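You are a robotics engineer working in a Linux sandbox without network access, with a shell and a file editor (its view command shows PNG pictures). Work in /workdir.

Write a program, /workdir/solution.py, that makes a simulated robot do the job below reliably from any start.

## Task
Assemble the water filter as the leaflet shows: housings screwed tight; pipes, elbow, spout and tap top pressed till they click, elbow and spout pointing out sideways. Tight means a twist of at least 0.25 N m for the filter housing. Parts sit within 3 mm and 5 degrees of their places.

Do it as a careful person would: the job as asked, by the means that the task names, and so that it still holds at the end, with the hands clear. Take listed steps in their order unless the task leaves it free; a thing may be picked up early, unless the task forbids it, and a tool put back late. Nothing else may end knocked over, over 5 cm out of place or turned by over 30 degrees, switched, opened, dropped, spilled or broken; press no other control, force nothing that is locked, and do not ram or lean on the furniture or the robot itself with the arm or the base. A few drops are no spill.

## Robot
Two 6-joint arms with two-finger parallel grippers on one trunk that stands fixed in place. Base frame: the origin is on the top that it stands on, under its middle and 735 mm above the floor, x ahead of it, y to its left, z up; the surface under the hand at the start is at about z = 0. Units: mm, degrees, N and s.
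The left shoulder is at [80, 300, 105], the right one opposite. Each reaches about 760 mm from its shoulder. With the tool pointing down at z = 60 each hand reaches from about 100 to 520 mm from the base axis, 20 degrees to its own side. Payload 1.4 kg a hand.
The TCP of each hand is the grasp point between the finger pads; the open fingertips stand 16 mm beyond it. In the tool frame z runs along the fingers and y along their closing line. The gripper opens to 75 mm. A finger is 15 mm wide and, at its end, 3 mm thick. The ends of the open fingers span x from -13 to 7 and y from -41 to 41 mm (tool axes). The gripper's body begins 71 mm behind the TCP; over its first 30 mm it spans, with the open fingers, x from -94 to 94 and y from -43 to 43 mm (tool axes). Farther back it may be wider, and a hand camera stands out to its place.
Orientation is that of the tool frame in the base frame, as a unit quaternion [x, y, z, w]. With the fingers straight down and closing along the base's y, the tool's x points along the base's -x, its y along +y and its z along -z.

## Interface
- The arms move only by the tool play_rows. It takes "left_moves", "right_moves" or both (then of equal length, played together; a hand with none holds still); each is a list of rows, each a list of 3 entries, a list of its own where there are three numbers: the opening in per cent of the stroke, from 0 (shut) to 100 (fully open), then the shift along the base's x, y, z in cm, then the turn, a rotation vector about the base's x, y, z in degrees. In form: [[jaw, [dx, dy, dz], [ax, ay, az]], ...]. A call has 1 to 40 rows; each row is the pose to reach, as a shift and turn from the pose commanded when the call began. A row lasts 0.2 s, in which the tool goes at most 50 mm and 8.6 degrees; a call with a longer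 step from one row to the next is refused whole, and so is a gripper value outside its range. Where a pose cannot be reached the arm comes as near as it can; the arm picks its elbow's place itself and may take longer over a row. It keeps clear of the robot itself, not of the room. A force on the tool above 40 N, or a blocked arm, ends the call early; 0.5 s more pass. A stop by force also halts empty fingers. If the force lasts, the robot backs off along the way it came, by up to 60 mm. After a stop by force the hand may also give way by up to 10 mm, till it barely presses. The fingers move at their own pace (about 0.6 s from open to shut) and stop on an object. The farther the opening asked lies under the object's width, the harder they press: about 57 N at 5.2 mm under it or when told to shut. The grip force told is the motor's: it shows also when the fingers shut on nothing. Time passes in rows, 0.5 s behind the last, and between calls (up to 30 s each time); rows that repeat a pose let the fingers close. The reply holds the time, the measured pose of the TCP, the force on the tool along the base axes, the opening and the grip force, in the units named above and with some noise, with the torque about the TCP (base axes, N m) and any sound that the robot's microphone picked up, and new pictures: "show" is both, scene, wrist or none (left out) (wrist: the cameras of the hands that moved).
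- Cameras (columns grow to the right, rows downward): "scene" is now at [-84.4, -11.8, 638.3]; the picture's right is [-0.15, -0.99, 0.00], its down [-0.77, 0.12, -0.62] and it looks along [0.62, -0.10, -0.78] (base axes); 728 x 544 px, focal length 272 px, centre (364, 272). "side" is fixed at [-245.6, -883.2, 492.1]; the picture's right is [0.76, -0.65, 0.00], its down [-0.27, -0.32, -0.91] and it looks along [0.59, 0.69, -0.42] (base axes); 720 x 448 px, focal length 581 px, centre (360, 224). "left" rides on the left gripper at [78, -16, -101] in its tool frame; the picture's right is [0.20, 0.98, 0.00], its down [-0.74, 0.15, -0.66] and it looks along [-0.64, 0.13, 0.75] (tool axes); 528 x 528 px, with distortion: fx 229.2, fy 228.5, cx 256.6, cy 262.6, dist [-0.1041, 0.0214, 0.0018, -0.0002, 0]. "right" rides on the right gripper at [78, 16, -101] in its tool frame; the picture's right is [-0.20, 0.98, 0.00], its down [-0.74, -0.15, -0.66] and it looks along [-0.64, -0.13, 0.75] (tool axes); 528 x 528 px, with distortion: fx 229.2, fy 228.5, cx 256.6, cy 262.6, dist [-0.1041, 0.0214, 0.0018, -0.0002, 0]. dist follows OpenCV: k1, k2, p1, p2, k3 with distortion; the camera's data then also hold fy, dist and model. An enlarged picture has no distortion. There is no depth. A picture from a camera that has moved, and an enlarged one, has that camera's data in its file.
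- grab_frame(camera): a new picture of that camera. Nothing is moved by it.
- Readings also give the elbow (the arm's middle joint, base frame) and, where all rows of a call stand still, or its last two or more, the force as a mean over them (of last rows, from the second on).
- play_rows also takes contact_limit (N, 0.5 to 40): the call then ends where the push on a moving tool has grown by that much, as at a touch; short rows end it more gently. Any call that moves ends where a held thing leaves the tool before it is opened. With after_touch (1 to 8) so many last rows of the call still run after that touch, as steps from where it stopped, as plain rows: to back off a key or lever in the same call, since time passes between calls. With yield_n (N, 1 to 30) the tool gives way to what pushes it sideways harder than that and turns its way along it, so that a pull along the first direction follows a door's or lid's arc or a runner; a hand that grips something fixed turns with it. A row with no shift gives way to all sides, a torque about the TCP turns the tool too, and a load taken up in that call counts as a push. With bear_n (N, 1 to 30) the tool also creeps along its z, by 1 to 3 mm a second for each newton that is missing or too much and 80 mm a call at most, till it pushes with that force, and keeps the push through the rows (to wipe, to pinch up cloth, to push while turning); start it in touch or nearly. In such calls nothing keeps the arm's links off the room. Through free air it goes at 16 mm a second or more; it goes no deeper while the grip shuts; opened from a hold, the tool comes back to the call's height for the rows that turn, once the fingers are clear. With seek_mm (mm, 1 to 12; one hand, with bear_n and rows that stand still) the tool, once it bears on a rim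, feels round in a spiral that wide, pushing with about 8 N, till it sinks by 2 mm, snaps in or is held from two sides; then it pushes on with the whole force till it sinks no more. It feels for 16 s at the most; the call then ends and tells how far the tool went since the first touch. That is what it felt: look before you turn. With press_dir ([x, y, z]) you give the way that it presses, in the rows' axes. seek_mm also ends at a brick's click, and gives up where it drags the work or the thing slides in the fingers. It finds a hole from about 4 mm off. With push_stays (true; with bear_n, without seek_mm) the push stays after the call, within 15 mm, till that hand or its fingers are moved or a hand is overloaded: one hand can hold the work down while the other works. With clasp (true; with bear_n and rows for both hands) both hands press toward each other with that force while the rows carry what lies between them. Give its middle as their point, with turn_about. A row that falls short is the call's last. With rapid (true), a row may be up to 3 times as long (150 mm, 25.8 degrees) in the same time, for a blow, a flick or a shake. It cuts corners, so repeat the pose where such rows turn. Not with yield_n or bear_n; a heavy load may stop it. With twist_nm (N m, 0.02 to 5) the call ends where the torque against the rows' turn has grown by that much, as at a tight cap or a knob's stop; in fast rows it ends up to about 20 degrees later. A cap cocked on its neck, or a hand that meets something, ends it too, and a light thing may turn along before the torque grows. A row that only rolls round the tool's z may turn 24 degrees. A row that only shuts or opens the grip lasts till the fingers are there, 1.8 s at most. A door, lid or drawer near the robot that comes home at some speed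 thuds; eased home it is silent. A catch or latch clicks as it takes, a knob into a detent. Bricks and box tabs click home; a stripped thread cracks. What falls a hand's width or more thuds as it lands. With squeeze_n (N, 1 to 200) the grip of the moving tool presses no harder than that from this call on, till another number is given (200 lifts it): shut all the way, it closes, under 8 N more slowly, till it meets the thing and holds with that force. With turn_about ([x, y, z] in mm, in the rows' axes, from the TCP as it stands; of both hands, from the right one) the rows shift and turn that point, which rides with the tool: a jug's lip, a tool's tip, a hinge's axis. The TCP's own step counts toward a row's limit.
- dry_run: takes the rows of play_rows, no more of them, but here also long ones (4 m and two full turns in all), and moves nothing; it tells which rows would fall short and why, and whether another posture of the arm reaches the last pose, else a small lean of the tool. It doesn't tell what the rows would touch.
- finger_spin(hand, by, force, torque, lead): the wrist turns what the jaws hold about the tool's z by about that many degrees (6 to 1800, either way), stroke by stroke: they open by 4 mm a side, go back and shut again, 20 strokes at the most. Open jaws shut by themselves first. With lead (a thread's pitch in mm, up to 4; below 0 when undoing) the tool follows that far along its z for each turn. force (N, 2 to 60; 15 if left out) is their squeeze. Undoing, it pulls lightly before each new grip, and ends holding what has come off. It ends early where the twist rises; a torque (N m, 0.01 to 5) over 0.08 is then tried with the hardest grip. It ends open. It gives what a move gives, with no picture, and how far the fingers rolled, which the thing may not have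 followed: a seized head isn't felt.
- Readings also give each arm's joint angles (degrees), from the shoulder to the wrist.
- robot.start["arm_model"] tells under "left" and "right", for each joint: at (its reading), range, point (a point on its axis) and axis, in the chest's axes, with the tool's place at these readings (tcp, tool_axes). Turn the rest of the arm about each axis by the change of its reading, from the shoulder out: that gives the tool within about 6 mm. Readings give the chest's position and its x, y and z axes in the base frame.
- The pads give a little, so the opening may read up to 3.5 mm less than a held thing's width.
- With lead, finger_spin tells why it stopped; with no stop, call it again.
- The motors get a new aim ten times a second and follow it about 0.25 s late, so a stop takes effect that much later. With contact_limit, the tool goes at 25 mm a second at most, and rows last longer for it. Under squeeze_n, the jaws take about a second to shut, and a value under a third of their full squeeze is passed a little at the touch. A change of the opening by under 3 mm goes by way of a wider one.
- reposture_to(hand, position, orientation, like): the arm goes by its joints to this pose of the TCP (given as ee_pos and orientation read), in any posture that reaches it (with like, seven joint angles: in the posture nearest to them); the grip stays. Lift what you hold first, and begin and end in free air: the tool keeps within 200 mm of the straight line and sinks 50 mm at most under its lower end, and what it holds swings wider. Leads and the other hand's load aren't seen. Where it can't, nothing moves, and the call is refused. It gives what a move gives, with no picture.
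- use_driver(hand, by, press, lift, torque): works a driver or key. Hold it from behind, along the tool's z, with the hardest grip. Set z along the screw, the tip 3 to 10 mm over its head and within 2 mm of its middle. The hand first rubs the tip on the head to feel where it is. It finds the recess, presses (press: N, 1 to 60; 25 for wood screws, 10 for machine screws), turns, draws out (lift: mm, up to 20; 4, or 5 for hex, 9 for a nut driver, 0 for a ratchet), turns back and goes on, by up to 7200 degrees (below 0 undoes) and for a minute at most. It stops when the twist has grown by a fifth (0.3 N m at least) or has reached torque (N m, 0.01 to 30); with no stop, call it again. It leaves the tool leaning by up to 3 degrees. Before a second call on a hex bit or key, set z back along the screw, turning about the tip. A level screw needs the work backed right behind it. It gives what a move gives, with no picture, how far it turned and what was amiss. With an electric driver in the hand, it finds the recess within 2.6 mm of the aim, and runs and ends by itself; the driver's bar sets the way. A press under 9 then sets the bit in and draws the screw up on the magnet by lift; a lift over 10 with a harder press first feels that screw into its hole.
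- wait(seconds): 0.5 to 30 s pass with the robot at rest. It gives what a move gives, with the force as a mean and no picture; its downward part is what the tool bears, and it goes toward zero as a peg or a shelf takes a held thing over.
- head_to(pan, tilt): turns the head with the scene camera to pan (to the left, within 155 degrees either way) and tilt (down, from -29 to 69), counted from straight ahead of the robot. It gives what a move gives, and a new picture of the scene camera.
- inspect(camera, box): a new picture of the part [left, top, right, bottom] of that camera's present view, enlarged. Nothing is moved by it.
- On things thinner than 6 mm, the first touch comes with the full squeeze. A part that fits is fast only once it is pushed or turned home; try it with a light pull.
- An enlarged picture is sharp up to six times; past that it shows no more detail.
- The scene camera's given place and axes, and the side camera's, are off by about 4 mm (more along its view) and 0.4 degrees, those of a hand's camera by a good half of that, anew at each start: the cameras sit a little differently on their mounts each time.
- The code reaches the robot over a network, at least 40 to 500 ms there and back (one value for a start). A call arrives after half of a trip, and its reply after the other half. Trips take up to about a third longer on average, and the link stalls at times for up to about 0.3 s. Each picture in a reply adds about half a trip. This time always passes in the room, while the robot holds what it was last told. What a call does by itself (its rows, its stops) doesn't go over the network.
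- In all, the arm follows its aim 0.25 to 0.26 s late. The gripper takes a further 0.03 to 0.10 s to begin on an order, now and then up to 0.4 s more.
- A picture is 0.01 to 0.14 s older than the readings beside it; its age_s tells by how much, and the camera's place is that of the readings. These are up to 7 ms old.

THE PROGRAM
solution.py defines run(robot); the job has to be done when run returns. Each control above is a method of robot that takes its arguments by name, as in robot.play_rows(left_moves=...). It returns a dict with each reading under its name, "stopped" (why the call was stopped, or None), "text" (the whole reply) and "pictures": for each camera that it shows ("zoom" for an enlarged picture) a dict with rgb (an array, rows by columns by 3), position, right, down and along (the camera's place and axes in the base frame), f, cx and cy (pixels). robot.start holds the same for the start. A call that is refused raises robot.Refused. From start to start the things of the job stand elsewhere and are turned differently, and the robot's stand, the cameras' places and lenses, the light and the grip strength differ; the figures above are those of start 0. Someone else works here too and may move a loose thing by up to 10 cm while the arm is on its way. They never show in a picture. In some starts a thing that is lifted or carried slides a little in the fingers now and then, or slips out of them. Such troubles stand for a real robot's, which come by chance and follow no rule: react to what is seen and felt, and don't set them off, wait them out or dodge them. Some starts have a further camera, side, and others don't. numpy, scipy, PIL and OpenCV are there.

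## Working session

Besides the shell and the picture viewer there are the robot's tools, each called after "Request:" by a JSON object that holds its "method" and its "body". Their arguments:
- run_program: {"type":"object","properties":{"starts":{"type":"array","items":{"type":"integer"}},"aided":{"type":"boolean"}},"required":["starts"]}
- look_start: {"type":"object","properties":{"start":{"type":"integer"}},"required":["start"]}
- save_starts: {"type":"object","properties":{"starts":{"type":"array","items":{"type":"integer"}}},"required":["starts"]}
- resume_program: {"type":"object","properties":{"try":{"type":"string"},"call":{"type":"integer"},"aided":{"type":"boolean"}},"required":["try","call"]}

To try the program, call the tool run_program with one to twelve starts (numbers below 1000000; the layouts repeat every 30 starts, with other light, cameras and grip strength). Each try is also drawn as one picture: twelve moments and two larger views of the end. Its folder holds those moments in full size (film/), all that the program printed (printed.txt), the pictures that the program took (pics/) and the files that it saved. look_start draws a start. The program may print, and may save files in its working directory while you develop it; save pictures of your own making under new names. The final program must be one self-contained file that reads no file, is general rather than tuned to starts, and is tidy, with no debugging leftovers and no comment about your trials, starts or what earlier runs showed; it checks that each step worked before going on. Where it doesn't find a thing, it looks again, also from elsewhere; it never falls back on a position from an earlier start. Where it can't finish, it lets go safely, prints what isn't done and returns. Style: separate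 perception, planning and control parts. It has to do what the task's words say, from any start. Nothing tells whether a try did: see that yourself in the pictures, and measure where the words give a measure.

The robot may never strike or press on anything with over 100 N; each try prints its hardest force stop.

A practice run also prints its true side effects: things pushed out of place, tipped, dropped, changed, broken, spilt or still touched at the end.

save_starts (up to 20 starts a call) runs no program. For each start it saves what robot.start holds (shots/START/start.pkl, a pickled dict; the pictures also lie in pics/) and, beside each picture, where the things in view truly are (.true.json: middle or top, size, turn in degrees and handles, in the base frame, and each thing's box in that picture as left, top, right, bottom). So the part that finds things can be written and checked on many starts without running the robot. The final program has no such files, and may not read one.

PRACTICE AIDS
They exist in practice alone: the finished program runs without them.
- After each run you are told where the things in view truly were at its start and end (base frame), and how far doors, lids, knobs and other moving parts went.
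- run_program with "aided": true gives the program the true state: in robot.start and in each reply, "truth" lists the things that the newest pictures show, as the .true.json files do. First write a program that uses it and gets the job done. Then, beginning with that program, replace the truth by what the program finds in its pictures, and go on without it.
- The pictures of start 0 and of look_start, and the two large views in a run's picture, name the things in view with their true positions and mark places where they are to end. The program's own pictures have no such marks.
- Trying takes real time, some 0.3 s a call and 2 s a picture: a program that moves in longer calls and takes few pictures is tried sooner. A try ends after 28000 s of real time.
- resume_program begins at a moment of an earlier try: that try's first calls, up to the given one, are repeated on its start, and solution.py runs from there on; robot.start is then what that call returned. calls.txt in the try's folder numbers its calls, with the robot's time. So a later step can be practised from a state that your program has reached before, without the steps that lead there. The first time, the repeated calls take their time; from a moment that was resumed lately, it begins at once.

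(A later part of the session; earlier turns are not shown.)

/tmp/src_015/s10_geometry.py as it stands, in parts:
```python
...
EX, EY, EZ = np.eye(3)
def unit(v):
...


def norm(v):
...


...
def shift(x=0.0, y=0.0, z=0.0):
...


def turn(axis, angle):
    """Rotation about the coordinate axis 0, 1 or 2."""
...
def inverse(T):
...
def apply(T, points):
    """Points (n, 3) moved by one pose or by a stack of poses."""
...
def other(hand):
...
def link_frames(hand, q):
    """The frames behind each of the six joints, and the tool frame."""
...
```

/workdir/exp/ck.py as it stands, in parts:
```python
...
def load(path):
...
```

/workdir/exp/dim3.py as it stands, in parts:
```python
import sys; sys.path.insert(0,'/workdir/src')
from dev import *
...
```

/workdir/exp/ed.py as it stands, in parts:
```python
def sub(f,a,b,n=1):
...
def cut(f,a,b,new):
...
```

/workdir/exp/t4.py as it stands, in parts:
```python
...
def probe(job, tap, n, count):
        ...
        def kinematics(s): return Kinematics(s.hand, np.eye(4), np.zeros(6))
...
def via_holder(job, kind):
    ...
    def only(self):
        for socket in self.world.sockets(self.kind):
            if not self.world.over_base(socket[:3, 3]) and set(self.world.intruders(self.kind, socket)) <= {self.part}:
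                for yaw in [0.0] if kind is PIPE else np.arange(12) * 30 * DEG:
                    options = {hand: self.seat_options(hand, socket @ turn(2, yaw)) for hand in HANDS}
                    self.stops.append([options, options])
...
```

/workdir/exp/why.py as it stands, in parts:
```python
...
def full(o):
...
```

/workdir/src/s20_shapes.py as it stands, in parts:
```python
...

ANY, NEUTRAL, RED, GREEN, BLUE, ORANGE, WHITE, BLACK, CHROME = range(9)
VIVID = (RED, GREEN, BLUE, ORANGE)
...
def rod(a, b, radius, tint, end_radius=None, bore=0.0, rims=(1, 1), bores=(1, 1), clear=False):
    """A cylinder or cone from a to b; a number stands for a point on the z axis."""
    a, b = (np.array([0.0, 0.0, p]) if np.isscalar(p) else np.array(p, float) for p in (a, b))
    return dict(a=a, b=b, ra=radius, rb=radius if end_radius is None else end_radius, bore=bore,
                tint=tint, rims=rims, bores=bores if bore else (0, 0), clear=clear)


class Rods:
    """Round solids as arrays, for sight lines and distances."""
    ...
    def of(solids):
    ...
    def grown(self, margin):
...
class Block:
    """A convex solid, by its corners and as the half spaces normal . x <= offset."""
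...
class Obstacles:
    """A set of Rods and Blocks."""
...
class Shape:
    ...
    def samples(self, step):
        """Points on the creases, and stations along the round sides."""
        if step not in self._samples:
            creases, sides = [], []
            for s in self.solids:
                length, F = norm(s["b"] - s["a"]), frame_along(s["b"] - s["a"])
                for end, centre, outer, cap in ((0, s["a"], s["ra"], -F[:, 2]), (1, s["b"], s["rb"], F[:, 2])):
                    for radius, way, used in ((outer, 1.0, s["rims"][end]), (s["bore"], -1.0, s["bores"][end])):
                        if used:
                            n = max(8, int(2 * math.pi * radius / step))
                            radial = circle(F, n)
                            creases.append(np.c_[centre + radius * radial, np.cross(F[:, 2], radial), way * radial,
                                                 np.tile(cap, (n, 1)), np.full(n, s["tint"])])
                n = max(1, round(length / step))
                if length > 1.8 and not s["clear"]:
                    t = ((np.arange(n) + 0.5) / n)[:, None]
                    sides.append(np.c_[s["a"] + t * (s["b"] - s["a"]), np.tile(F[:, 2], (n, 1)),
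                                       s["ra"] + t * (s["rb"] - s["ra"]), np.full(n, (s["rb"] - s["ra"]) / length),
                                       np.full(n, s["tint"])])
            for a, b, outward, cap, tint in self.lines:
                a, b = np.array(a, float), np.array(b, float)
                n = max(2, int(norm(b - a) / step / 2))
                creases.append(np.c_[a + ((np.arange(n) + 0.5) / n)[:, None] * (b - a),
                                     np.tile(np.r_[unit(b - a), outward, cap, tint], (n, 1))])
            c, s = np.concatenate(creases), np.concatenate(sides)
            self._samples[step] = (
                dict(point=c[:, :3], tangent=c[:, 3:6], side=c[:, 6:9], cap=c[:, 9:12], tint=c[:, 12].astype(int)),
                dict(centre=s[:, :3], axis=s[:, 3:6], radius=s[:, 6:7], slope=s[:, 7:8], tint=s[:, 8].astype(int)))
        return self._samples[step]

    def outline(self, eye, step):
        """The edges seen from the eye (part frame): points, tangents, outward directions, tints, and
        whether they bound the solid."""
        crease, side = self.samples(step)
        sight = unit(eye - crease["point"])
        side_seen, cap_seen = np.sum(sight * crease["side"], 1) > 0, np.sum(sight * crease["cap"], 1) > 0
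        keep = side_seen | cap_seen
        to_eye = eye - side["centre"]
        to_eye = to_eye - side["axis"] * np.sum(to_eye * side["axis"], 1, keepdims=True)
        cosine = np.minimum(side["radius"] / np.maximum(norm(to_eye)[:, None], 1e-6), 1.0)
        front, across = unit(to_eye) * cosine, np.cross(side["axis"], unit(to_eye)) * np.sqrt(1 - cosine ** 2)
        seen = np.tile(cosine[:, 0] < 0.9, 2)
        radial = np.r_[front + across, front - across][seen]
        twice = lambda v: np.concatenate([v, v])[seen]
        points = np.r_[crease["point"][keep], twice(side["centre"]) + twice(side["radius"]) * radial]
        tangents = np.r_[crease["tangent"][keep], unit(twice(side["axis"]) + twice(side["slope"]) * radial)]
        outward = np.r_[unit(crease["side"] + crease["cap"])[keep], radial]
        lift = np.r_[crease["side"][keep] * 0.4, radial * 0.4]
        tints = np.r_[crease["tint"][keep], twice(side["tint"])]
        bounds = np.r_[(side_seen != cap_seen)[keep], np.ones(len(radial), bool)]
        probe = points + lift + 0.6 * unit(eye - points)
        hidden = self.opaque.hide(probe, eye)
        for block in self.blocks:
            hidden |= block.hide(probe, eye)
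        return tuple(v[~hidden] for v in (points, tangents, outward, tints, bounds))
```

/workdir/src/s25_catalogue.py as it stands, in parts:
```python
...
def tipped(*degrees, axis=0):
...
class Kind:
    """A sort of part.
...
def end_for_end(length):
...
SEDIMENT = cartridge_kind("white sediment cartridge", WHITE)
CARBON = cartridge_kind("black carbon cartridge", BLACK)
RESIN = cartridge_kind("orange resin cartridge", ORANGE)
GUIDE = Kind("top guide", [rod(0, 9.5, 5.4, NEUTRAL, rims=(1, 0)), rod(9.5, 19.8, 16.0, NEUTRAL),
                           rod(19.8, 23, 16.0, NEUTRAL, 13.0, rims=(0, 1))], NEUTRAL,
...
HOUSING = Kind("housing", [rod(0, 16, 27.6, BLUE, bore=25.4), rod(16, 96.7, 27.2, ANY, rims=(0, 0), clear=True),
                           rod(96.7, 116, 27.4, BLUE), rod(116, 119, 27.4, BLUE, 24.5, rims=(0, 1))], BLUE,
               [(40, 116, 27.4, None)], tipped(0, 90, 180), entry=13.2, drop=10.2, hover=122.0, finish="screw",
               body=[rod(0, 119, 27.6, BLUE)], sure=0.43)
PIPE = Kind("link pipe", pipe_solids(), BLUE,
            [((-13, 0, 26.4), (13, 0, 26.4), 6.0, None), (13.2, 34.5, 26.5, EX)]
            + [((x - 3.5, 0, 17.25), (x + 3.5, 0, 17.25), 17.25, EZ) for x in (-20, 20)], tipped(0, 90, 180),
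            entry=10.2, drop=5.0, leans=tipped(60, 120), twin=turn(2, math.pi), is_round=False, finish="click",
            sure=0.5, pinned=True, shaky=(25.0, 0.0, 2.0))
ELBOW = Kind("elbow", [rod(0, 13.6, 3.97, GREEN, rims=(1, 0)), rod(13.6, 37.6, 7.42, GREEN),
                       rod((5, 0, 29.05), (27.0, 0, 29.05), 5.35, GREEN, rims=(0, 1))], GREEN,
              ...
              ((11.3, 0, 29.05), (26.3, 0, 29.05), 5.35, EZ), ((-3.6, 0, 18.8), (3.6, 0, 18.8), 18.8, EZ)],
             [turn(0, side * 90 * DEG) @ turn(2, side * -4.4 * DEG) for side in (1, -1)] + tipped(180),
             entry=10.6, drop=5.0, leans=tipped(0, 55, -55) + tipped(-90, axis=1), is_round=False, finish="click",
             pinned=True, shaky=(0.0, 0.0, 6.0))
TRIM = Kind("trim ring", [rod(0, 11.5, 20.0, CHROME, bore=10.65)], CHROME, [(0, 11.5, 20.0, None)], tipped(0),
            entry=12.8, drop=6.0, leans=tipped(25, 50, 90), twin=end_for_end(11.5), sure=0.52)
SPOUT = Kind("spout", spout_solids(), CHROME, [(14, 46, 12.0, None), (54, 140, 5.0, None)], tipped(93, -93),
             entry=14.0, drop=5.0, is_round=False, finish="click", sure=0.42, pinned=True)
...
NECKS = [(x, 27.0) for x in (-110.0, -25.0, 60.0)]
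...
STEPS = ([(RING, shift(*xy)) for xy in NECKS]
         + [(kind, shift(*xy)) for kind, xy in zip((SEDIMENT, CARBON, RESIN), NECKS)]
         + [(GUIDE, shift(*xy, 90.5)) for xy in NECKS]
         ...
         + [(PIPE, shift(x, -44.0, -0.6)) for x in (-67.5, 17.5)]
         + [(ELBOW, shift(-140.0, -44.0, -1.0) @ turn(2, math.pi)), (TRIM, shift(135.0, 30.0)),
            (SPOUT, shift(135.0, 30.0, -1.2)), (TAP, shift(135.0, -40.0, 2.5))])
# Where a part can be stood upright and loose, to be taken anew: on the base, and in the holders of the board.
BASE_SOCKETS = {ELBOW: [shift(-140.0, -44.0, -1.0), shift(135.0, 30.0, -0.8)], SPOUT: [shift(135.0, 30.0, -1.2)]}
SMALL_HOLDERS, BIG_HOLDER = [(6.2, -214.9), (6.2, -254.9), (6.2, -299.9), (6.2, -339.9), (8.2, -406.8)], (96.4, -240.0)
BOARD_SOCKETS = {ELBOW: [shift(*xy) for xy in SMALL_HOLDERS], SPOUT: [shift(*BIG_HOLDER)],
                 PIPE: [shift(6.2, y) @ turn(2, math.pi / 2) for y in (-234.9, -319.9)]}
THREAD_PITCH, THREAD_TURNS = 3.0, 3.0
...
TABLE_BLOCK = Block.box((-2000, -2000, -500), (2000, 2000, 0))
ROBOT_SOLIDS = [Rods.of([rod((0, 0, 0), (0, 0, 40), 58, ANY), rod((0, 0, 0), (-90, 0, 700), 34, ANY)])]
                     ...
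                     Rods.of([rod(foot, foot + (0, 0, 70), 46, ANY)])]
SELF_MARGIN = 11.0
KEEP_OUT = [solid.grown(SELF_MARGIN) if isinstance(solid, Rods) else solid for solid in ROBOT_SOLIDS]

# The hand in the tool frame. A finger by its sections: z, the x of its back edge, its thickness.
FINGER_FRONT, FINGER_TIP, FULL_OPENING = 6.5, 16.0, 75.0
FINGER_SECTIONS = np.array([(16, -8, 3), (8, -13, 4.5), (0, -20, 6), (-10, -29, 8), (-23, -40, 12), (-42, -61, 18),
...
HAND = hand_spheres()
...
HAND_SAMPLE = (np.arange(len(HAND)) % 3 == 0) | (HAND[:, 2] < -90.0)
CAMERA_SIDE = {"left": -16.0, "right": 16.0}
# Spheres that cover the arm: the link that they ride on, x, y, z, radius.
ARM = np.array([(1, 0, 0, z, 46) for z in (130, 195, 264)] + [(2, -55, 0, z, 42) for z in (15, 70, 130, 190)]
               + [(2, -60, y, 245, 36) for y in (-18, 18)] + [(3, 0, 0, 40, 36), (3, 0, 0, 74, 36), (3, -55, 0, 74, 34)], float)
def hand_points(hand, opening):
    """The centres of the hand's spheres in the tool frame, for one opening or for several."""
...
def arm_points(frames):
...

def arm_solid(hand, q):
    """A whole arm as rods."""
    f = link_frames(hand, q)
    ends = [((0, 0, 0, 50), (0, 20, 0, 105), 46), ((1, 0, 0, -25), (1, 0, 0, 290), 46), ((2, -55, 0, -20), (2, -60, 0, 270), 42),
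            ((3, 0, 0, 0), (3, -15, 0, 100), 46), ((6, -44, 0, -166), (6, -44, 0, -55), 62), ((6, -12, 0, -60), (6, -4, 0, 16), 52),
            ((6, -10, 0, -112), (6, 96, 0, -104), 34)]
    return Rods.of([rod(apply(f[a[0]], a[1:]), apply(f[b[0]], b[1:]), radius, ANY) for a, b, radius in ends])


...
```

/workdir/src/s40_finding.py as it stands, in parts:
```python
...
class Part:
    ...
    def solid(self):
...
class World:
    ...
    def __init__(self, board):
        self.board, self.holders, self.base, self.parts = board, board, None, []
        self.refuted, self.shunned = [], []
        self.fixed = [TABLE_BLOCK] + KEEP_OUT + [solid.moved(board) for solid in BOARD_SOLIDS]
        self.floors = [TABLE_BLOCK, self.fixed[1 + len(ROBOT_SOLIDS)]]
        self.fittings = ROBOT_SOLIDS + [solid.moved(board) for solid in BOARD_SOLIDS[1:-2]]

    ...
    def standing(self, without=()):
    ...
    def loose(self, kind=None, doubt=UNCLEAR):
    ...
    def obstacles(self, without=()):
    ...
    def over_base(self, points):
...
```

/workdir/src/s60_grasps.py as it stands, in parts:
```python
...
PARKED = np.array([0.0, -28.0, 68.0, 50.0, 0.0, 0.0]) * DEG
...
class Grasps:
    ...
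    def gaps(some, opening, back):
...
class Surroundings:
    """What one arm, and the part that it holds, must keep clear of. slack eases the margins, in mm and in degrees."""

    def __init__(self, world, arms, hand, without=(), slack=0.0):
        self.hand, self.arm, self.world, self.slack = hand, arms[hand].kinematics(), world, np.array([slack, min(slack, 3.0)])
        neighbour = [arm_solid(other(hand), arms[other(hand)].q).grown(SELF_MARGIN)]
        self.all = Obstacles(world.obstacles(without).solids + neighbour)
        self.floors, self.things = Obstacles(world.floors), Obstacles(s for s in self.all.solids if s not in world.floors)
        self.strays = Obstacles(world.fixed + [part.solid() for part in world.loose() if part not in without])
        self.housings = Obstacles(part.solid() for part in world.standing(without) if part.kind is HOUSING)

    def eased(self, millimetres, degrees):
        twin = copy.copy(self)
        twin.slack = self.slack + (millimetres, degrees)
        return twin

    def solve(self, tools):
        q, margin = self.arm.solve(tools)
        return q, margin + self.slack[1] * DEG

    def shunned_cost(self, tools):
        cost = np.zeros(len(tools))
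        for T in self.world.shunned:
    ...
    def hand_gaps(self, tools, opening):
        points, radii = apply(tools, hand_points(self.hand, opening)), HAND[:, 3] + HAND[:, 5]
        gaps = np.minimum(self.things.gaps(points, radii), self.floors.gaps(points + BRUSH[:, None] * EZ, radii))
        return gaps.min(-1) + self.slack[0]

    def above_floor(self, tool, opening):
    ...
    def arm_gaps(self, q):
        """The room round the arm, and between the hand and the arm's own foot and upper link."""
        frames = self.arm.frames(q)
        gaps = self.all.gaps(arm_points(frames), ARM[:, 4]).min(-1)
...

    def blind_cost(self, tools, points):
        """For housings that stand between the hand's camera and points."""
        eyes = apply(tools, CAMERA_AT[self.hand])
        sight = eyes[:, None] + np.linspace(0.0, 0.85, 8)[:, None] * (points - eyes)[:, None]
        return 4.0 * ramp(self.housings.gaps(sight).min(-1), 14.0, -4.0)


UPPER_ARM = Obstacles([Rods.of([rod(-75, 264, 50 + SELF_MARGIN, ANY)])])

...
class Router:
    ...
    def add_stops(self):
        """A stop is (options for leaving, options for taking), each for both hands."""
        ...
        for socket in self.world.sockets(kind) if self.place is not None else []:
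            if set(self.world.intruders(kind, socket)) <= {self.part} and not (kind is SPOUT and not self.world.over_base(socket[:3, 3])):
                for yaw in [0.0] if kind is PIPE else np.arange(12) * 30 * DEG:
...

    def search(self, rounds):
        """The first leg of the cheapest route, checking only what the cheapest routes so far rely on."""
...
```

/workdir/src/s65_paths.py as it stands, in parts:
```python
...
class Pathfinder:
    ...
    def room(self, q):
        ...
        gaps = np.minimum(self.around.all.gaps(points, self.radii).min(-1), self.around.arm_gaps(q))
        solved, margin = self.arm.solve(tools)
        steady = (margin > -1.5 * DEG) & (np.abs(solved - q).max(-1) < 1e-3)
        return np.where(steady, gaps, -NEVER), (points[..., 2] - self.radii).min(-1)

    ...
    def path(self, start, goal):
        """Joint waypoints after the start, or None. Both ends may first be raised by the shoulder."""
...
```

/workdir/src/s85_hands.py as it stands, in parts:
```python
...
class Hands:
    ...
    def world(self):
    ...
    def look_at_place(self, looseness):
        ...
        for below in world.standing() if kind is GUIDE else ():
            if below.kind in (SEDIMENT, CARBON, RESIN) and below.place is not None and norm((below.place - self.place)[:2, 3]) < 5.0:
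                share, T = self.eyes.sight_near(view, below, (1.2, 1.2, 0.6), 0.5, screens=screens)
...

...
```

```bash
cd /workdir/exp && cat > probe_an.py <<'E'
import sys; sys.path.insert(0,'/workdir/src')
import pickle,glob,re,collections
from s65_paths import *
E=sum((pickle.load(open(f,'rb')) for f in glob.glob('/workdir/runs/016_start*/probe.pkl')),[])
rows=[]
for h,q,jaw,kind,pos,score,text in E:
    q=np.array(q,float); f=link_frames(h,q); pts=apply(f[6],hand_points(h,jaw*.75)); ap=arm_points(f)
    ok='every row is in reach' in text
    last = ok or not re.search(r'\b12\b',text)
    near=min(HANDS,key=lambda k:norm(ARM_FOOT[k]-pos))
    foot=Obstacles([Rods.of([rod(ARM_FOOT[near],ARM_FOOT[near]+(0,0,70),46,ANY)])]); plate=Obstacles([Block.box(ARM_FOOT[near]+(-38,-105,-5),ARM_FOOT[near]+(42,105,8))])
    g=lambda o,p,r:o.gaps(p,r,far=99).min()
    own=apply(inverse(f[1]),pts); up=Obstacles([Rods.of([rod(-75,264,50,ANY)])])
    oth=Obstacles([arm_solid(other(h),PARKED)])
    rows.append((h==near,ok,score,g(foot,pts,HAND[:,3]),g(plate,pts,HAND[:,3]),g(up,own,HAND[:,3]),g(oth,pts,HAND[:,3]),min(g(oth,ap,ARM[:,4]),99),text,q))
for own in (True,False):
    R=[r for r in rows if r[0]==own]; print('own' if own else 'other',len(R))
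    for lo in range(-32,8,4):
        s=[r[1] for r in R if lo<=r[2]<lo+4]; print(f'  score {lo}: {sum(s)}/{len(s)}',end='')
    print()
    for name,k in (('foot',3),('plate',4),('upper',5),('otherarm',6),('arm-arm',7)):
        print('  ',name,' '.join(f"{lo}:{sum(r[1] for r in R if lo<=r[k]<lo+4)}/{sum(1 for r in R if lo<=r[k]<lo+4)}" for lo in range(-24,32,4)))
print(collections.Counter(re.sub(r'[-\d.]+','#',r[8])[:170] for r in rows if not r[1]).most_common(4))
pickle.dump(rows,open('/tmp/rows.pkl','wb'))
E
OMP_NUM_THREADS=1 python3 probe_an.py; python3 -c "
import pickle
R=pickle.load(open('/tmp/rows.pkl','rb'))
for r in [r for r in R if not r[1]][::90]: print(r[0],[round(float(x),1) for x in r[2:8]],r[8][:260])"
```

```text
own 629
  score -32: 5/10  score -28: 7/16  score -24: 17/29  score -20: 29/51  score -16: 40/64  score -12: 52/70  score -8: 64/89  score -4: 74/92  score 0: 106/127  score 4: 75/81
   foot -24:0/0 -20:0/0 -16:0/0 -12:0/0 -8:0/2 -4:2/11 0:8/19 4:14/28 8:22/42 12:27/42 16:35/47 20:36/46 24:40/60 28:51/69
   plate -24:0/0 -20:0/0 -16:0/0 -12:0/1 -8:0/10 -4:0/15 0:3/32 4:8/37 8:24/61 12:28/47 16:46/55 20:49/55 24:47/51 28:50/51
   upper -24:3/12 -20:7/21 -16:13/25 -12:17/28 -8:37/51 -4:34/54 0:36/49 4:51/64 8:59/71 12:72/82 16:63/78 20:23/31 24:22/25 28:17/19
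   otherarm -24:0/0 -20:0/0 -16:0/0 -12:0/0 -8:0/0 -4:0/0 0:0/0 4:0/0 8:0/0 12:0/0 16:0/0 20:0/0 24:0/0 28:0/0
   arm-arm -24:0/0 -20:0/0 -16:0/0 -12:0/0 -8:0/0 -4:0/0 0:0/0 4:0/0 8:0/0 12:0/0 16:0/0 20:0/0 24:0/0 28:0/0
other 423
  score -32: 0/41  score -28: 0/43  score -24: 0/45  score -20: 3/54  score -16: 4/55  score -12: 5/35  score -8: 13/30  score -4: 19/36  score 0: 44/52  score 4: 27/32
   foot -24:0/0 -20:0/0 -16:0/0 -12:0/0 -8:0/4 -4:0/13 0:0/13 4:0/27 8:0/33 12:0/29 16:0/42 20:2/37 24:7/41 28:7/30
   plate -24:0/0 -20:0/0 -16:0/0 -12:0/0 -8:0/0 -4:0/5 0:0/15 4:1/22 8:3/23 12:2/22 16:5/35 20:9/35 24:2/22 28:12/55
   upper -24:0/0 -20:0/0 -16:0/0 -12:0/0 -8:0/0 -4:0/0 0:0/0 4:0/0 8:0/0 12:0/0 16:0/0 20:0/0 24:0/0 28:0/0
   otherarm -24:0/0 -20:0/31 -16:0/44 -12:0/49 -8:1/45 -4:4/61 0:5/38 4:11/31 8:17/29 12:18/28 16:26/32 20:9/10 24:5/5 28:4/5
   arm-arm -24:0/0 -20:0/0 -16:0/0 -12:0/0 -8:0/1 -4:0/0 0:0/0 4:0/1 8:0/5 12:0/9 16:0/5 20:0/8 24:0/4 28:0/9
[("right hand would fall short: row # (row #: the arm would meet the robot's body; short by # mm and # degrees; no clear posture reaches the last pose from here; it does wit", 47), ('right hand would fall short: row #, #, # (row #: the arm would meet the other arm; short by # mm and # degrees; no clear posture reaches the last pose from here)', 43), ("left hand would fall short: row # (row #: the arm would meet the robot's body; short by # mm and # degrees; no clear posture reaches the last pose from here; it does with", 36), ('right hand would fall short: row #, #, # (row #: the arm would meet the other arm; short by # mm and # degrees; no clear posture reaches the last pose from here; it does ', 32)]
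False [-19.7, 22.8, 20.1, 99.0, -6.7, 89.6] right hand would fall short: row 11, 12 (row 11: the arm would meet the other arm; short by 46.0 mm and 5.0 degrees; no clear posture reaches the last pose from here; it does with the tool turned by [11.0, 11.0, 0.0] degrees about the base axes)
True [-14.7, 7.7, 5.9, -2.8, 99.0, 99.0] left hand would fall short: row 12 (row 12: the arm would meet the robot's body; short by 14.0 mm and 4.0 degrees; no clear posture reaches the last pose from here; it does with the tool turned by [-5.0, 13.0, -5.0] degrees about the base axes)
True [-5.3, 18.6, 12.9, 5.1, 99.0, 99.0] left hand would fall short: row 12 (row 12: the arm would meet the robot's body; short by 19.0 mm and 5.0 degrees; no clear posture reaches the last pose from here; it does with the tool turned by [-8.0, 12.0, -5.0] degrees about the base axes)
False [-14.6, 26.1, 12.6, 99.0, -1.6, 89.9] right hand would fall short: row 12 (row 12: the arm would meet the robot's body; short by 34.0 mm and 4.0 degrees; no clear posture reaches the last pose from here; it does with the tool turned by [-5.0, 9.0, 11.0] degrees about the base axes)
False [-29.0, 15.7, 14.0, 99.0, -16.0, 81.7] right hand would fall short: row 10, 11, 12 (row 10: the arm would meet the other arm; short by 22.0 mm and 2.0 degrees; no clear posture reaches the last pose from here; it does with the tool turned by [5.0, 12.0, 8.0] degrees about the base axes)
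True [4.5, 51.3, 12.7, 16.5, 99.0, 99.0] right hand would fall short: row 12 (row 12: the arm would meet the robot's body; short by 6.0 mm and 2.0 degrees; no clear posture reaches the last pose from here; it does with the tool turned by [-13.0, 6.0, -5.0] degrees about the base axes)
```

```bash
cd /workdir/exp && cat > probe_an2.py <<'E'
import sys; sys.path.insert(0,'/workdir/src')
import pickle,glob,re,collections
from s65_paths import *
E=sum((pickle.load(open(f,'rb')) for f in glob.glob('/workdir/runs/016_start*/probe.pkl')),[])
G={'tip':HAND[:,2]>-12,'fin':(HAND[:,2]<=-12)&(HAND[:,4]!=0),'body':(HAND[:,2]==-75),'motor':(HAND[:,2]<-76)&(HAND[:,0]<-30),'cam':(HAND[:,2]<-76)&(HAND[:,0]>-30)}
X=[];Y=[];names=[]
for h,q,jaw,kind,pos,score,text in E:
    if h!=min(HANDS,key=lambda k:norm(ARM_FOOT[k]-pos)): continue
    q=np.array(q,float); f=link_frames(h,q); pts=apply(f[6],hand_points(h,jaw*.75)); ap=arm_points(f)
    foot=Obstacles([Rods.of([rod(ARM_FOOT[h],ARM_FOOT[h]+(0,0,70),46,ANY)])]); plate=Obstacles([Block.box(ARM_FOOT[h]+(-38,-105,-5),ARM_FOOT[h]+(42,105,8))])
    up=Obstacles([Rods.of([rod(-75,264,50,ANY)])]); own=apply(inverse(f[1]),pts)
    x=[];names=[]
    for n,m in G.items():
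        for on,o,p in (('foot',foot,pts),('plate',plate,pts),('up',up,own)): x.append(o.gaps(p[m],HAND[m,3],far=99).min()); names.append(n+'-'+on)
    x.append(up.gaps(apply(inverse(f[1]),ap[-3:]),ARM[-3:,4],far=99).min()); names.append('wrist-up')
    x.append(-q[2]/DEG+175); names.append('elbow')
    X.append(x); Y.append('every row is in reach' in text)
    if not Y[-1] and 'body' not in text: print(text[:150])
X=np.array(X);Y=np.array(Y); th=np.full(X.shape[1],-99.)
for it in range(6):
    for k in range(len(th)):
        best=None
        for t in [-99]+list(np.arange(-30,50,1.0)):
            tt=th.copy(); tt[k]=t; p=(X>tt).all(1); c=2*(p&~Y).sum()+(~p&Y).sum()
            if best is None or c<best[0]: best=(c,t)
        th[k]=best[1]
p=(X>th).all(1); print({n:t for n,t in zip(names,th) if t>-99},'false ok',(p&~Y).sum(),'false no',(~p&Y).sum(),'of',len(Y))
for k,n in enumerate(names): print(n,'min in ok',np.sort(X[Y,k])[[0,3,10,30]].round(0))
E
OMP_NUM_THREADS=1 python3 probe_an2.py | tail -22
```

```text
{'tip-foot': np.float64(-4.0), 'tip-plate': np.float64(9.0), 'fin-foot': np.float64(19.0), 'fin-plate': np.float64(22.0), 'fin-up': np.float64(-23.0), 'body-foot': np.float64(35.0)} false ok 9 false no 46 of 629
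tip-foot min in ok [-0.  2.  5.  9.]
tip-plate min in ok [ 3.  5.  8. 12.]
tip-up min in ok [-14.  -8.  -4.  -2.]
fin-foot min in ok [ 8. 11. 16. 22.]
fin-plate min in ok [ 8. 16. 19. 22.]
fin-up min in ok [-22. -18. -15.  -6.]
body-foot min in ok [29. 31. 36. 42.]
body-plate min in ok [22. 29. 33. 42.]
body-up min in ok [-7. -4.  4. 14.]
motor-foot min in ok [66. 69. 74. 81.]
motor-plate min in ok [39. 44. 50. 57.]
motor-up min in ok [29. 34. 43. 52.]
cam-foot min in ok [43. 49. 52. 61.]
cam-plate min in ok [93. 95. 95. 96.]
cam-up min in ok [-18. -16. -11.  -6.]
wrist-up min in ok [54. 58. 65. 72.]
elbow min in ok [26. 27. 29. 31.]
```

```bash
cd /workdir/exp && cat > probe_an3.py <<'E'
import sys; sys.path.insert(0,'/workdir/src')
import pickle,glob,re,collections
from s65_paths import *
E=sum((pickle.load(open(f,'rb')) for f in glob.glob('/workdir/runs/016_start*/probe.pkl')),[])
X=[];Y=[];S=[]
for h,q,jaw,kind,pos,score,text in E:
    n=min(HANDS,key=lambda k:norm(ARM_FOOT[k]-pos))
    q=np.array(q,float); f=link_frames(h,q); pts=apply(f[6],hand_points(h,jaw*.75))
    foot=Obstacles([Rods.of([rod(ARM_FOOT[n],ARM_FOOT[n]+(0,0,70),46,ANY)])]); plate=Obstacles([Block.box(ARM_FOOT[n]+(-38,-105,-5),ARM_FOOT[n]+(42,105,8))])
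    up=Obstacles([Rods.of([rod(-25,264,46,ANY)])]); own=apply(inverse(f[1]),pts); oth=Obstacles([arm_solid(other(h),PARKED)])
    X.append([o.gaps(p,HAND[:,3],far=99) for o,p in ((foot,pts),(plate,pts),(up,own),(oth,pts))]); Y.append('every row is in reach' in text); S.append(score)
X=np.array(X);Y=np.array(Y);S=np.array(S)
knots=(-15,0,22,56,75,110)
def gap(p): 
    m=np.interp(-HAND[:,2],knots,p[:6]); return (X-m-np.array([p[6],0,p[7],p[8]])[:,None]).min((1,2))
def cost(p):
    g=gap(p); return (np.where(Y,1,2)/(1+np.exp(np.clip(np.where(Y,g,-g)/1.5,-30,30)))).sum()
p=np.array([8,10,18,22,28,20,0,-20,0.])
for it in range(8):
    for k in range(9): p[k]=min(p[k]+np.arange(-8,9.),key=lambda v:cost(np.r_[p[:k],v,p[k+1:]])-1e-3*v)
g=gap(p); print(p,'false ok',((g>0)&~Y).sum(),'false no',((g<=0)&Y).sum(),'old',((S>0)&~Y).sum(),((S<=0)&Y).sum())
for p in ([8,10,18,22,28,20,0,-20,0.],[6,10,18,22,24,20,0,-22,0.],[6,10,18,22,24,14,0,-30,0.]):
    g=gap(np.array(p)); print(p,'false ok',((g>0)&~Y).sum(),'false no',((g<=0)&Y).sum(),[f"{lo}:{Y[(g>=lo)&(g<lo+2)].sum()}/{((g>=lo)&(g<lo+2)).sum()}" for lo in range(-8,8,2)])
E
OMP_NUM_THREADS=1 python3 probe_an3.py
```

```text
[  1.  15.  21.  10.  27. -12.  -5. -18.  -5.] false ok 18 false no 61 old 40 332
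[8, 10, 18, 22, 28, 20, 0, -20, 0.0] false ok 22 false no 140 ['-8:12/40', '-6:29/59', '-4:21/42', '-2:26/33', '0:34/47', '2:37/40', '4:37/39', '6:26/29']
[6, 10, 18, 22, 24, 20, 0, -22, 0.0] false ok 28 false no 124 ['-8:10/36', '-6:20/49', '-4:27/53', '-2:23/29', '0:26/40', '2:35/43', '4:31/32', '6:39/43']
[6, 10, 18, 22, 24, 14, 0, -30, 0.0] false ok 30 false no 95 ['-8:7/33', '-6:15/44', '-4:14/40', '-2:21/26', '0:28/43', '2:30/38', '4:26/28', '6:28/32']
```

```bash
cd /workdir && cp -r src /tmp/src_017 && cat > /tmp/e1.py <<'E'
import sys; sys.path.insert(0,'/workdir/exp')
from ed import *
# soft rims
f='s20_shapes.py'
sub(f,'''ANY, NEUTRAL, RED,''','''SOFT = 2
ANY, NEUTRAL, RED,''')
sub(f,'''    """A cylinder or cone from a to b; a number stands for a point on the z axis."""''',
'''    """A cylinder or cone from a to b; a number stands for a point on the z axis.
    rims, bores: which ends show an edge; a SOFT rim, where a chamfer begins, shows only as part of the silhouette."""''')
sub(f,'''                            creases.append(np.c_[centre + radius * radial, np.cross(F[:, 2], radial), way * radial,
                                                 np.tile(cap, (n, 1)), np.full(n, s["tint"])])''',
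'''                            creases.append(np.c_[centre + radius * radial, np.cross(F[:, 2], radial), way * radial,
                                                 unit(cap + radial * (used == SOFT)), np.tile((s["tint"], used), (n, 1))])''')
sub(f,"np.tile(np.r_[unit(b - a), outward, cap, tint], (n, 1))])","np.tile(np.r_[unit(b - a), outward, cap, tint, 1], (n, 1))])")
sub(f,'''cap=c[:, 9:12], tint=c[:, 12].astype(int)),''','''cap=c[:, 9:12], tint=c[:, 12].astype(int),
                     soft=c[:, 13] == SOFT),''')
sub(f,'''        keep = side_seen | cap_seen
''','''        keep = (side_seen != cap_seen) | (side_seen & ~crease["soft"])
''')
f='s25_catalogue.py'
cut(f,'ELBOW = Kind("elbow"','             [turn(0, side * 90','''ELBOW = Kind("elbow", [rod(0, 0.7, 3.2, GREEN, 3.87, rims=(1, 0)), rod(0.7, 13.9, 3.87, GREEN, rims=(SOFT, 0)),
                       rod(13.9, 36.4, 7.37, GREEN, rims=(1, SOFT)), rod(36.4, 38.0, 7.37, GREEN, 6.1, rims=(0, 1)),
                       rod((5, 0, 29), (25.6, 0, 29), 5.37, GREEN, rims=(0, SOFT)),
                       rod((25.6, 0, 29), (26.5, 0, 29), 5.37, GREEN, 4.5, rims=(0, 1))], GREEN,
             [(13.9, 36.6, 7.4, None), ((9.6, 0, 24.2), (9.6, 0, 33.8), 17.0, EX), (1.0, 11.3, 3.9, EX),
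              ((11.3, 0, 29), (25.6, 0, 29), 5.35, EZ), ((-3.6, 0, 19), (3.6, 0, 19), 19.0, EZ)],
''')
sub(f,'''             entry=10.6, drop=5.0, leans=tipped(0, 55''','''             entry=11.2, drop=5.0, leans=tipped(0, 55''')
sub(f,"shift(-140.0, -44.0, -1.0) @ turn","shift(-140.0, -44.0, -1.6) @ turn")
sub(f,"[shift(-140.0, -44.0, -1.0), shift(135.0, 30.0, -0.8)]","[shift(-140.0, -44.0, -1.0), shift(135.0, 30.0, -1.1)]")
sub(f,"leans=tipped(25, 50, 90), twin=end_for_end(11.5), sure=0.52)","leans=tipped(25, 50, 90), twin=end_for_end(11.5), sure=0.52, play=1.5)")
sub(f,", SPOUT: [shift(*BIG_HOLDER)],\n                 PIPE",",\n                 PIPE")
cut(f,'SELF_MARGIN = 11.0','\n# The hand in the tool','')
sub(f,'''CAMERA_SIDE = {''','''# The robot refuses to bring the hand's spheres nearer than this to its own body.
SELF_MARGINS = np.interp(-HAND[:, 2], (-15, 0, 22, 56, 75, 110), (2, 15, 21, 14, 27, 5))
CAMERA_SIDE = {''')
sub(f,'''def arm_solid(hand, q):
    """A whole arm as rods."""''','''def arm_solid(hand, q):
    """A whole arm as rods; the last one stands for the fingers."""''')
sub(f,'''((6, -44, 0, -166), (6, -44, 0, -55), 62), ((6, -12, 0, -60), (6, -4, 0, 16), 52),
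            ((6, -10, 0, -112), (6, 96, 0, -104), 34)]''','''((6, -44, 0, -166), (6, -44, 0, -55), 62),
            ((6, -10, 0, -112), (6, 96, 0, -104), 34), ((6, -12, 0, -60), (6, -4, 0, 16), 52)]''')
f='s40_finding.py'
sub(f,"[TABLE_BLOCK] + KEEP_OUT + [","[TABLE_BLOCK] + ROBOT_SOLIDS + [")
f='s60_grasps.py'
cut(f,'    """What one arm, and the part','    def eased','''    """What one arm, and the part that it holds, must keep clear of. slack eases the margins, in mm and in degrees.
    more: further solids."""

    def __init__(self, world, arms, hand, without=(), slack=0.0, more=()):
        self.hand, self.arm, self.world, self.slack = hand, arms[hand].kinematics(), world, np.array([slack, min(slack, 3.0)])
        neighbour = arm_solid(other(hand), arms[other(hand)].q)
        self.all = Obstacles(world.obstacles(without).solids + [neighbour, *more])
        self.body = Obstacles(s.grown(-4.0) if isinstance(s, Rods) else s for s in ROBOT_SOLIDS + [neighbour])
        self.floors, self.things = Obstacles(world.floors), Obstacles(s for s in self.all.solids if s not in world.floors)
        self.strays = Obstacles(world.fixed + [part.solid() for part in world.loose() if part not in without])
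        self.tall = Obstacles(part.solid() for part in world.standing(without)
                              if part.kind is HOUSING or (part.kind in CARTRIDGES and part.place is None))

''')
sub(f,'''        return gaps.min(-1) + self.slack[0]
''','''        return np.minimum(gaps, self.body.gaps(points, HAND[:, 3] + SELF_MARGINS)).min(-1) + self.slack[0]
''')
cut(f,'        """The room round the arm, and between','    def blind_cost','''        """The room round the arm, and between the hand and the arm's own upper link."""
        frames = self.arm.frames(q)
        points = arm_points(frames)
        gaps = np.minimum(self.all.gaps(points, ARM[:, 4]), self.body.gaps(points, ARM[:, 4] + 15.0)).min(-1)
        own = apply(inverse(frames[1]) @ frames[6], hand_points(self.hand, 50.0)[HAND_SAMPLE])
        return np.minimum(gaps, UPPER_ARM.gaps(own, (HAND[:, 3] + SELF_MARGINS)[HAND_SAMPLE]).min(-1)) + 2.0 * self.slack[0]

''')
sub(f,'"""For housings that stand between','"""For tall things that stand between')
sub(f,"self.housings.gaps","self.tall.gaps")
sub(f,"rod(-75, 264, 50 + SELF_MARGIN, ANY)","rod(-25, 264, 28, ANY)")
sub(f,''' <= {self.part} and not (kind is SPOUT and not self.world.over_base(socket[:3, 3])):''',''' <= {self.part}:''')
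sub('s25_catalogue.py','GUIDE = Kind(','CARTRIDGES = (SEDIMENT, CARBON, RESIN)\nGUIDE = Kind(')
sub('s25_catalogue.py','zip((SEDIMENT, CARBON, RESIN), NECKS)','zip(CARTRIDGES, NECKS)')
sub('s85_hands.py','below.kind in (SEDIMENT, CARBON, RESIN)','below.kind in CARTRIDGES')
f='s65_paths.py'
sub(f,'''        solved, margin = self.arm.solve(tools)
        steady''','''        gaps = np.minimum(gaps, self.around.body.gaps(points[..., :len(HAND), :], HAND[:, 3] + SELF_MARGINS).min(-1))
        solved, margin = self.arm.solve(tools)
        steady''')
E
python3 /tmp/e1.py && grep -n "SELF_MARGIN\b\|KEEP_OUT" src/*.py exp/plan6.py; grep -n "BOARD_SOCKETS\|BIG_HOLDER" src/*.py; cat exp/plan6.py | cut -c1-200
```

```text
src/s25_catalogue.py:155:SMALL_HOLDERS, BIG_HOLDER = [(6.2, -214.9), (6.2, -254.9), (6.2, -299.9), (6.2, -339.9), (8.2, -406.8)], (96.4, -240.0)
src/s25_catalogue.py:156:BOARD_SOCKETS = {ELBOW: [shift(*xy) for xy in SMALL_HOLDERS],
src/s25_catalogue.py:165:           [upright(xy, 10.6, 9.9, 4.7) for xy in SMALL_HOLDERS], [upright(BIG_HOLDER, 31.5, 17.0, 12.6)]]
src/s40_finding.py:93:                + [self.holders @ socket for socket in BOARD_SOCKETS.get(kind, [])])
"""closed-loop planning with Job.choose on synthetic layouts: plan6.py step first count"""
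from plan2 import *
class H:
    def verify(s,*a): pass
    def examine(s,*a): pass
    def nearest_arm(s,*a): pass
class E: pass
def stub(W):
    job=Job.__new__(Job); job.arms={h:A(h) for h in HANDS}; job.hands=H(); job.eyes=E(); job.eyes.world=W; return job
J.log=lambda *a:None
def synth2(seed,step):
    rng=np.random.default_rng(seed); W=world(seed%10); yb=W.board[1,3]; W.parts=[]
    if seed%5>=3:
        W.base=None
        while True:
            B=shift(rng.uniform(245,545),yb+rng.uniform(-80,100),48.7)@turn(2,rng.uniform(0,2*math.pi) if rng.random()<.6 else rng.choice([0,math.pi])+rng.normal()*.2)
            P=apply(B,np.array(list(itertools.product(np.linspace(-165,165,12),np.linspace(-70,70,6),(-25,0)))))
            if W.obstacles().gaps(P).min()>4: break
        W.set_base(B)
    for k,pl in STEPS[:step]:
        p=Part(k,W.base@pl); p.place=pl; W.parts.append(p)
    for k,_ in STEPS[step:]:
        for _ in range(999):
            left=k in (SEDIMENT,CARBON,RESIN,GUIDE,HOUSING)
            xy=np.array([rng.uniform(125,560),yb+(rng.uniform(-30,540) if left else rng.uniform(-540,30))])
            rests=k.rests[:2] if k in(ELBOW,HOUSING) else k.rests
            T=on_floor(W,k,turn(2,rng.uniform(0,6.28))@rests[rng.integers(len(rests))],xy)
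            if free(W,k,T,gap=3.): W.parts.append(Part(k,T)); break
    return W,rng
def simulate(W,rng,step):
    job=stub(W); kind,place=STEPS[step]; d=''; last=None
    for n in range(10):
        try: p,goal,leg=job.choose(kind,W.base@place)
        except Trouble:
            p=W.loose(kind)[0]
            return False,d+(' Xroute' if any(Router(W,job.arms,p,W.base@place,slack=4.).can_take() for p in W.loose(kind)) else ' Xtake')+f' {p.middle.round()} up{p.T[2,:3].round(1)} yb{W.board[1,3]:.
        if last is not None and goal is not None and leg.cost>last.cost-2: W.shunned.append(last.target@last.T)
        tl=lambda T:angle_between((T@leg.T)[:3,2],-EZ)/DEG
        d+=f" {'B:'+p.kind.name[:4] if goal is None else ''}{leg.hand[0].upper()}{leg.cost:.0f}({tl(leg.source):.0f}>{tl(leg.target):.0f}{'S'*leg.seated}){'!'*int(leg.slack/2)}"
        if leg.final: return True,d
        last=leg if goal is not None else None
        if leg.seated: p.T=leg.target@turn(2,rng.normal()*3*DEG*(p.kind is not PIPE)); p.T=W.settled(p)
        else:
            m=apply(leg.target,p.kind.shape.middle)
            p.T=on_floor(W,p.kind,turn(2,rng.normal()*3*DEG)@p.kind.levelled(leg.target),m[:2]+rng.normal(size=2)*2)
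    return False,d+' Xloop'
if __name__=='__main__':
  first,count=map(int,sys.argv[2:4])
  for step in map(int,sys.argv[1].split(',')):
    bad=0; t0=time.time(); legs=[]; sl=0
    for seed in range(first,first+count):
        W,rng=synth2(seed,step); t1=time.time(); ok,d=simulate(W,rng,step); bad+=not ok; legs.append(d.count('(')); sl+='!' in d
        if not ok or legs[-1]>3 or len(sys.argv)>4: print(' ',seed,f"base {W.base[:2,3].round()} yaw {math.atan2(W.base[1,0],W.base[0,0])/DEG:.0f}",d,f'{time.time()-t1:.0f}s',flush=True)
    print(step,STEPS[step][0].name,'bad',bad,'of',count,'legs',np.bincount(legs),'slack',sl,f'{time.time()-t0:.0f}s',flush=True)
```

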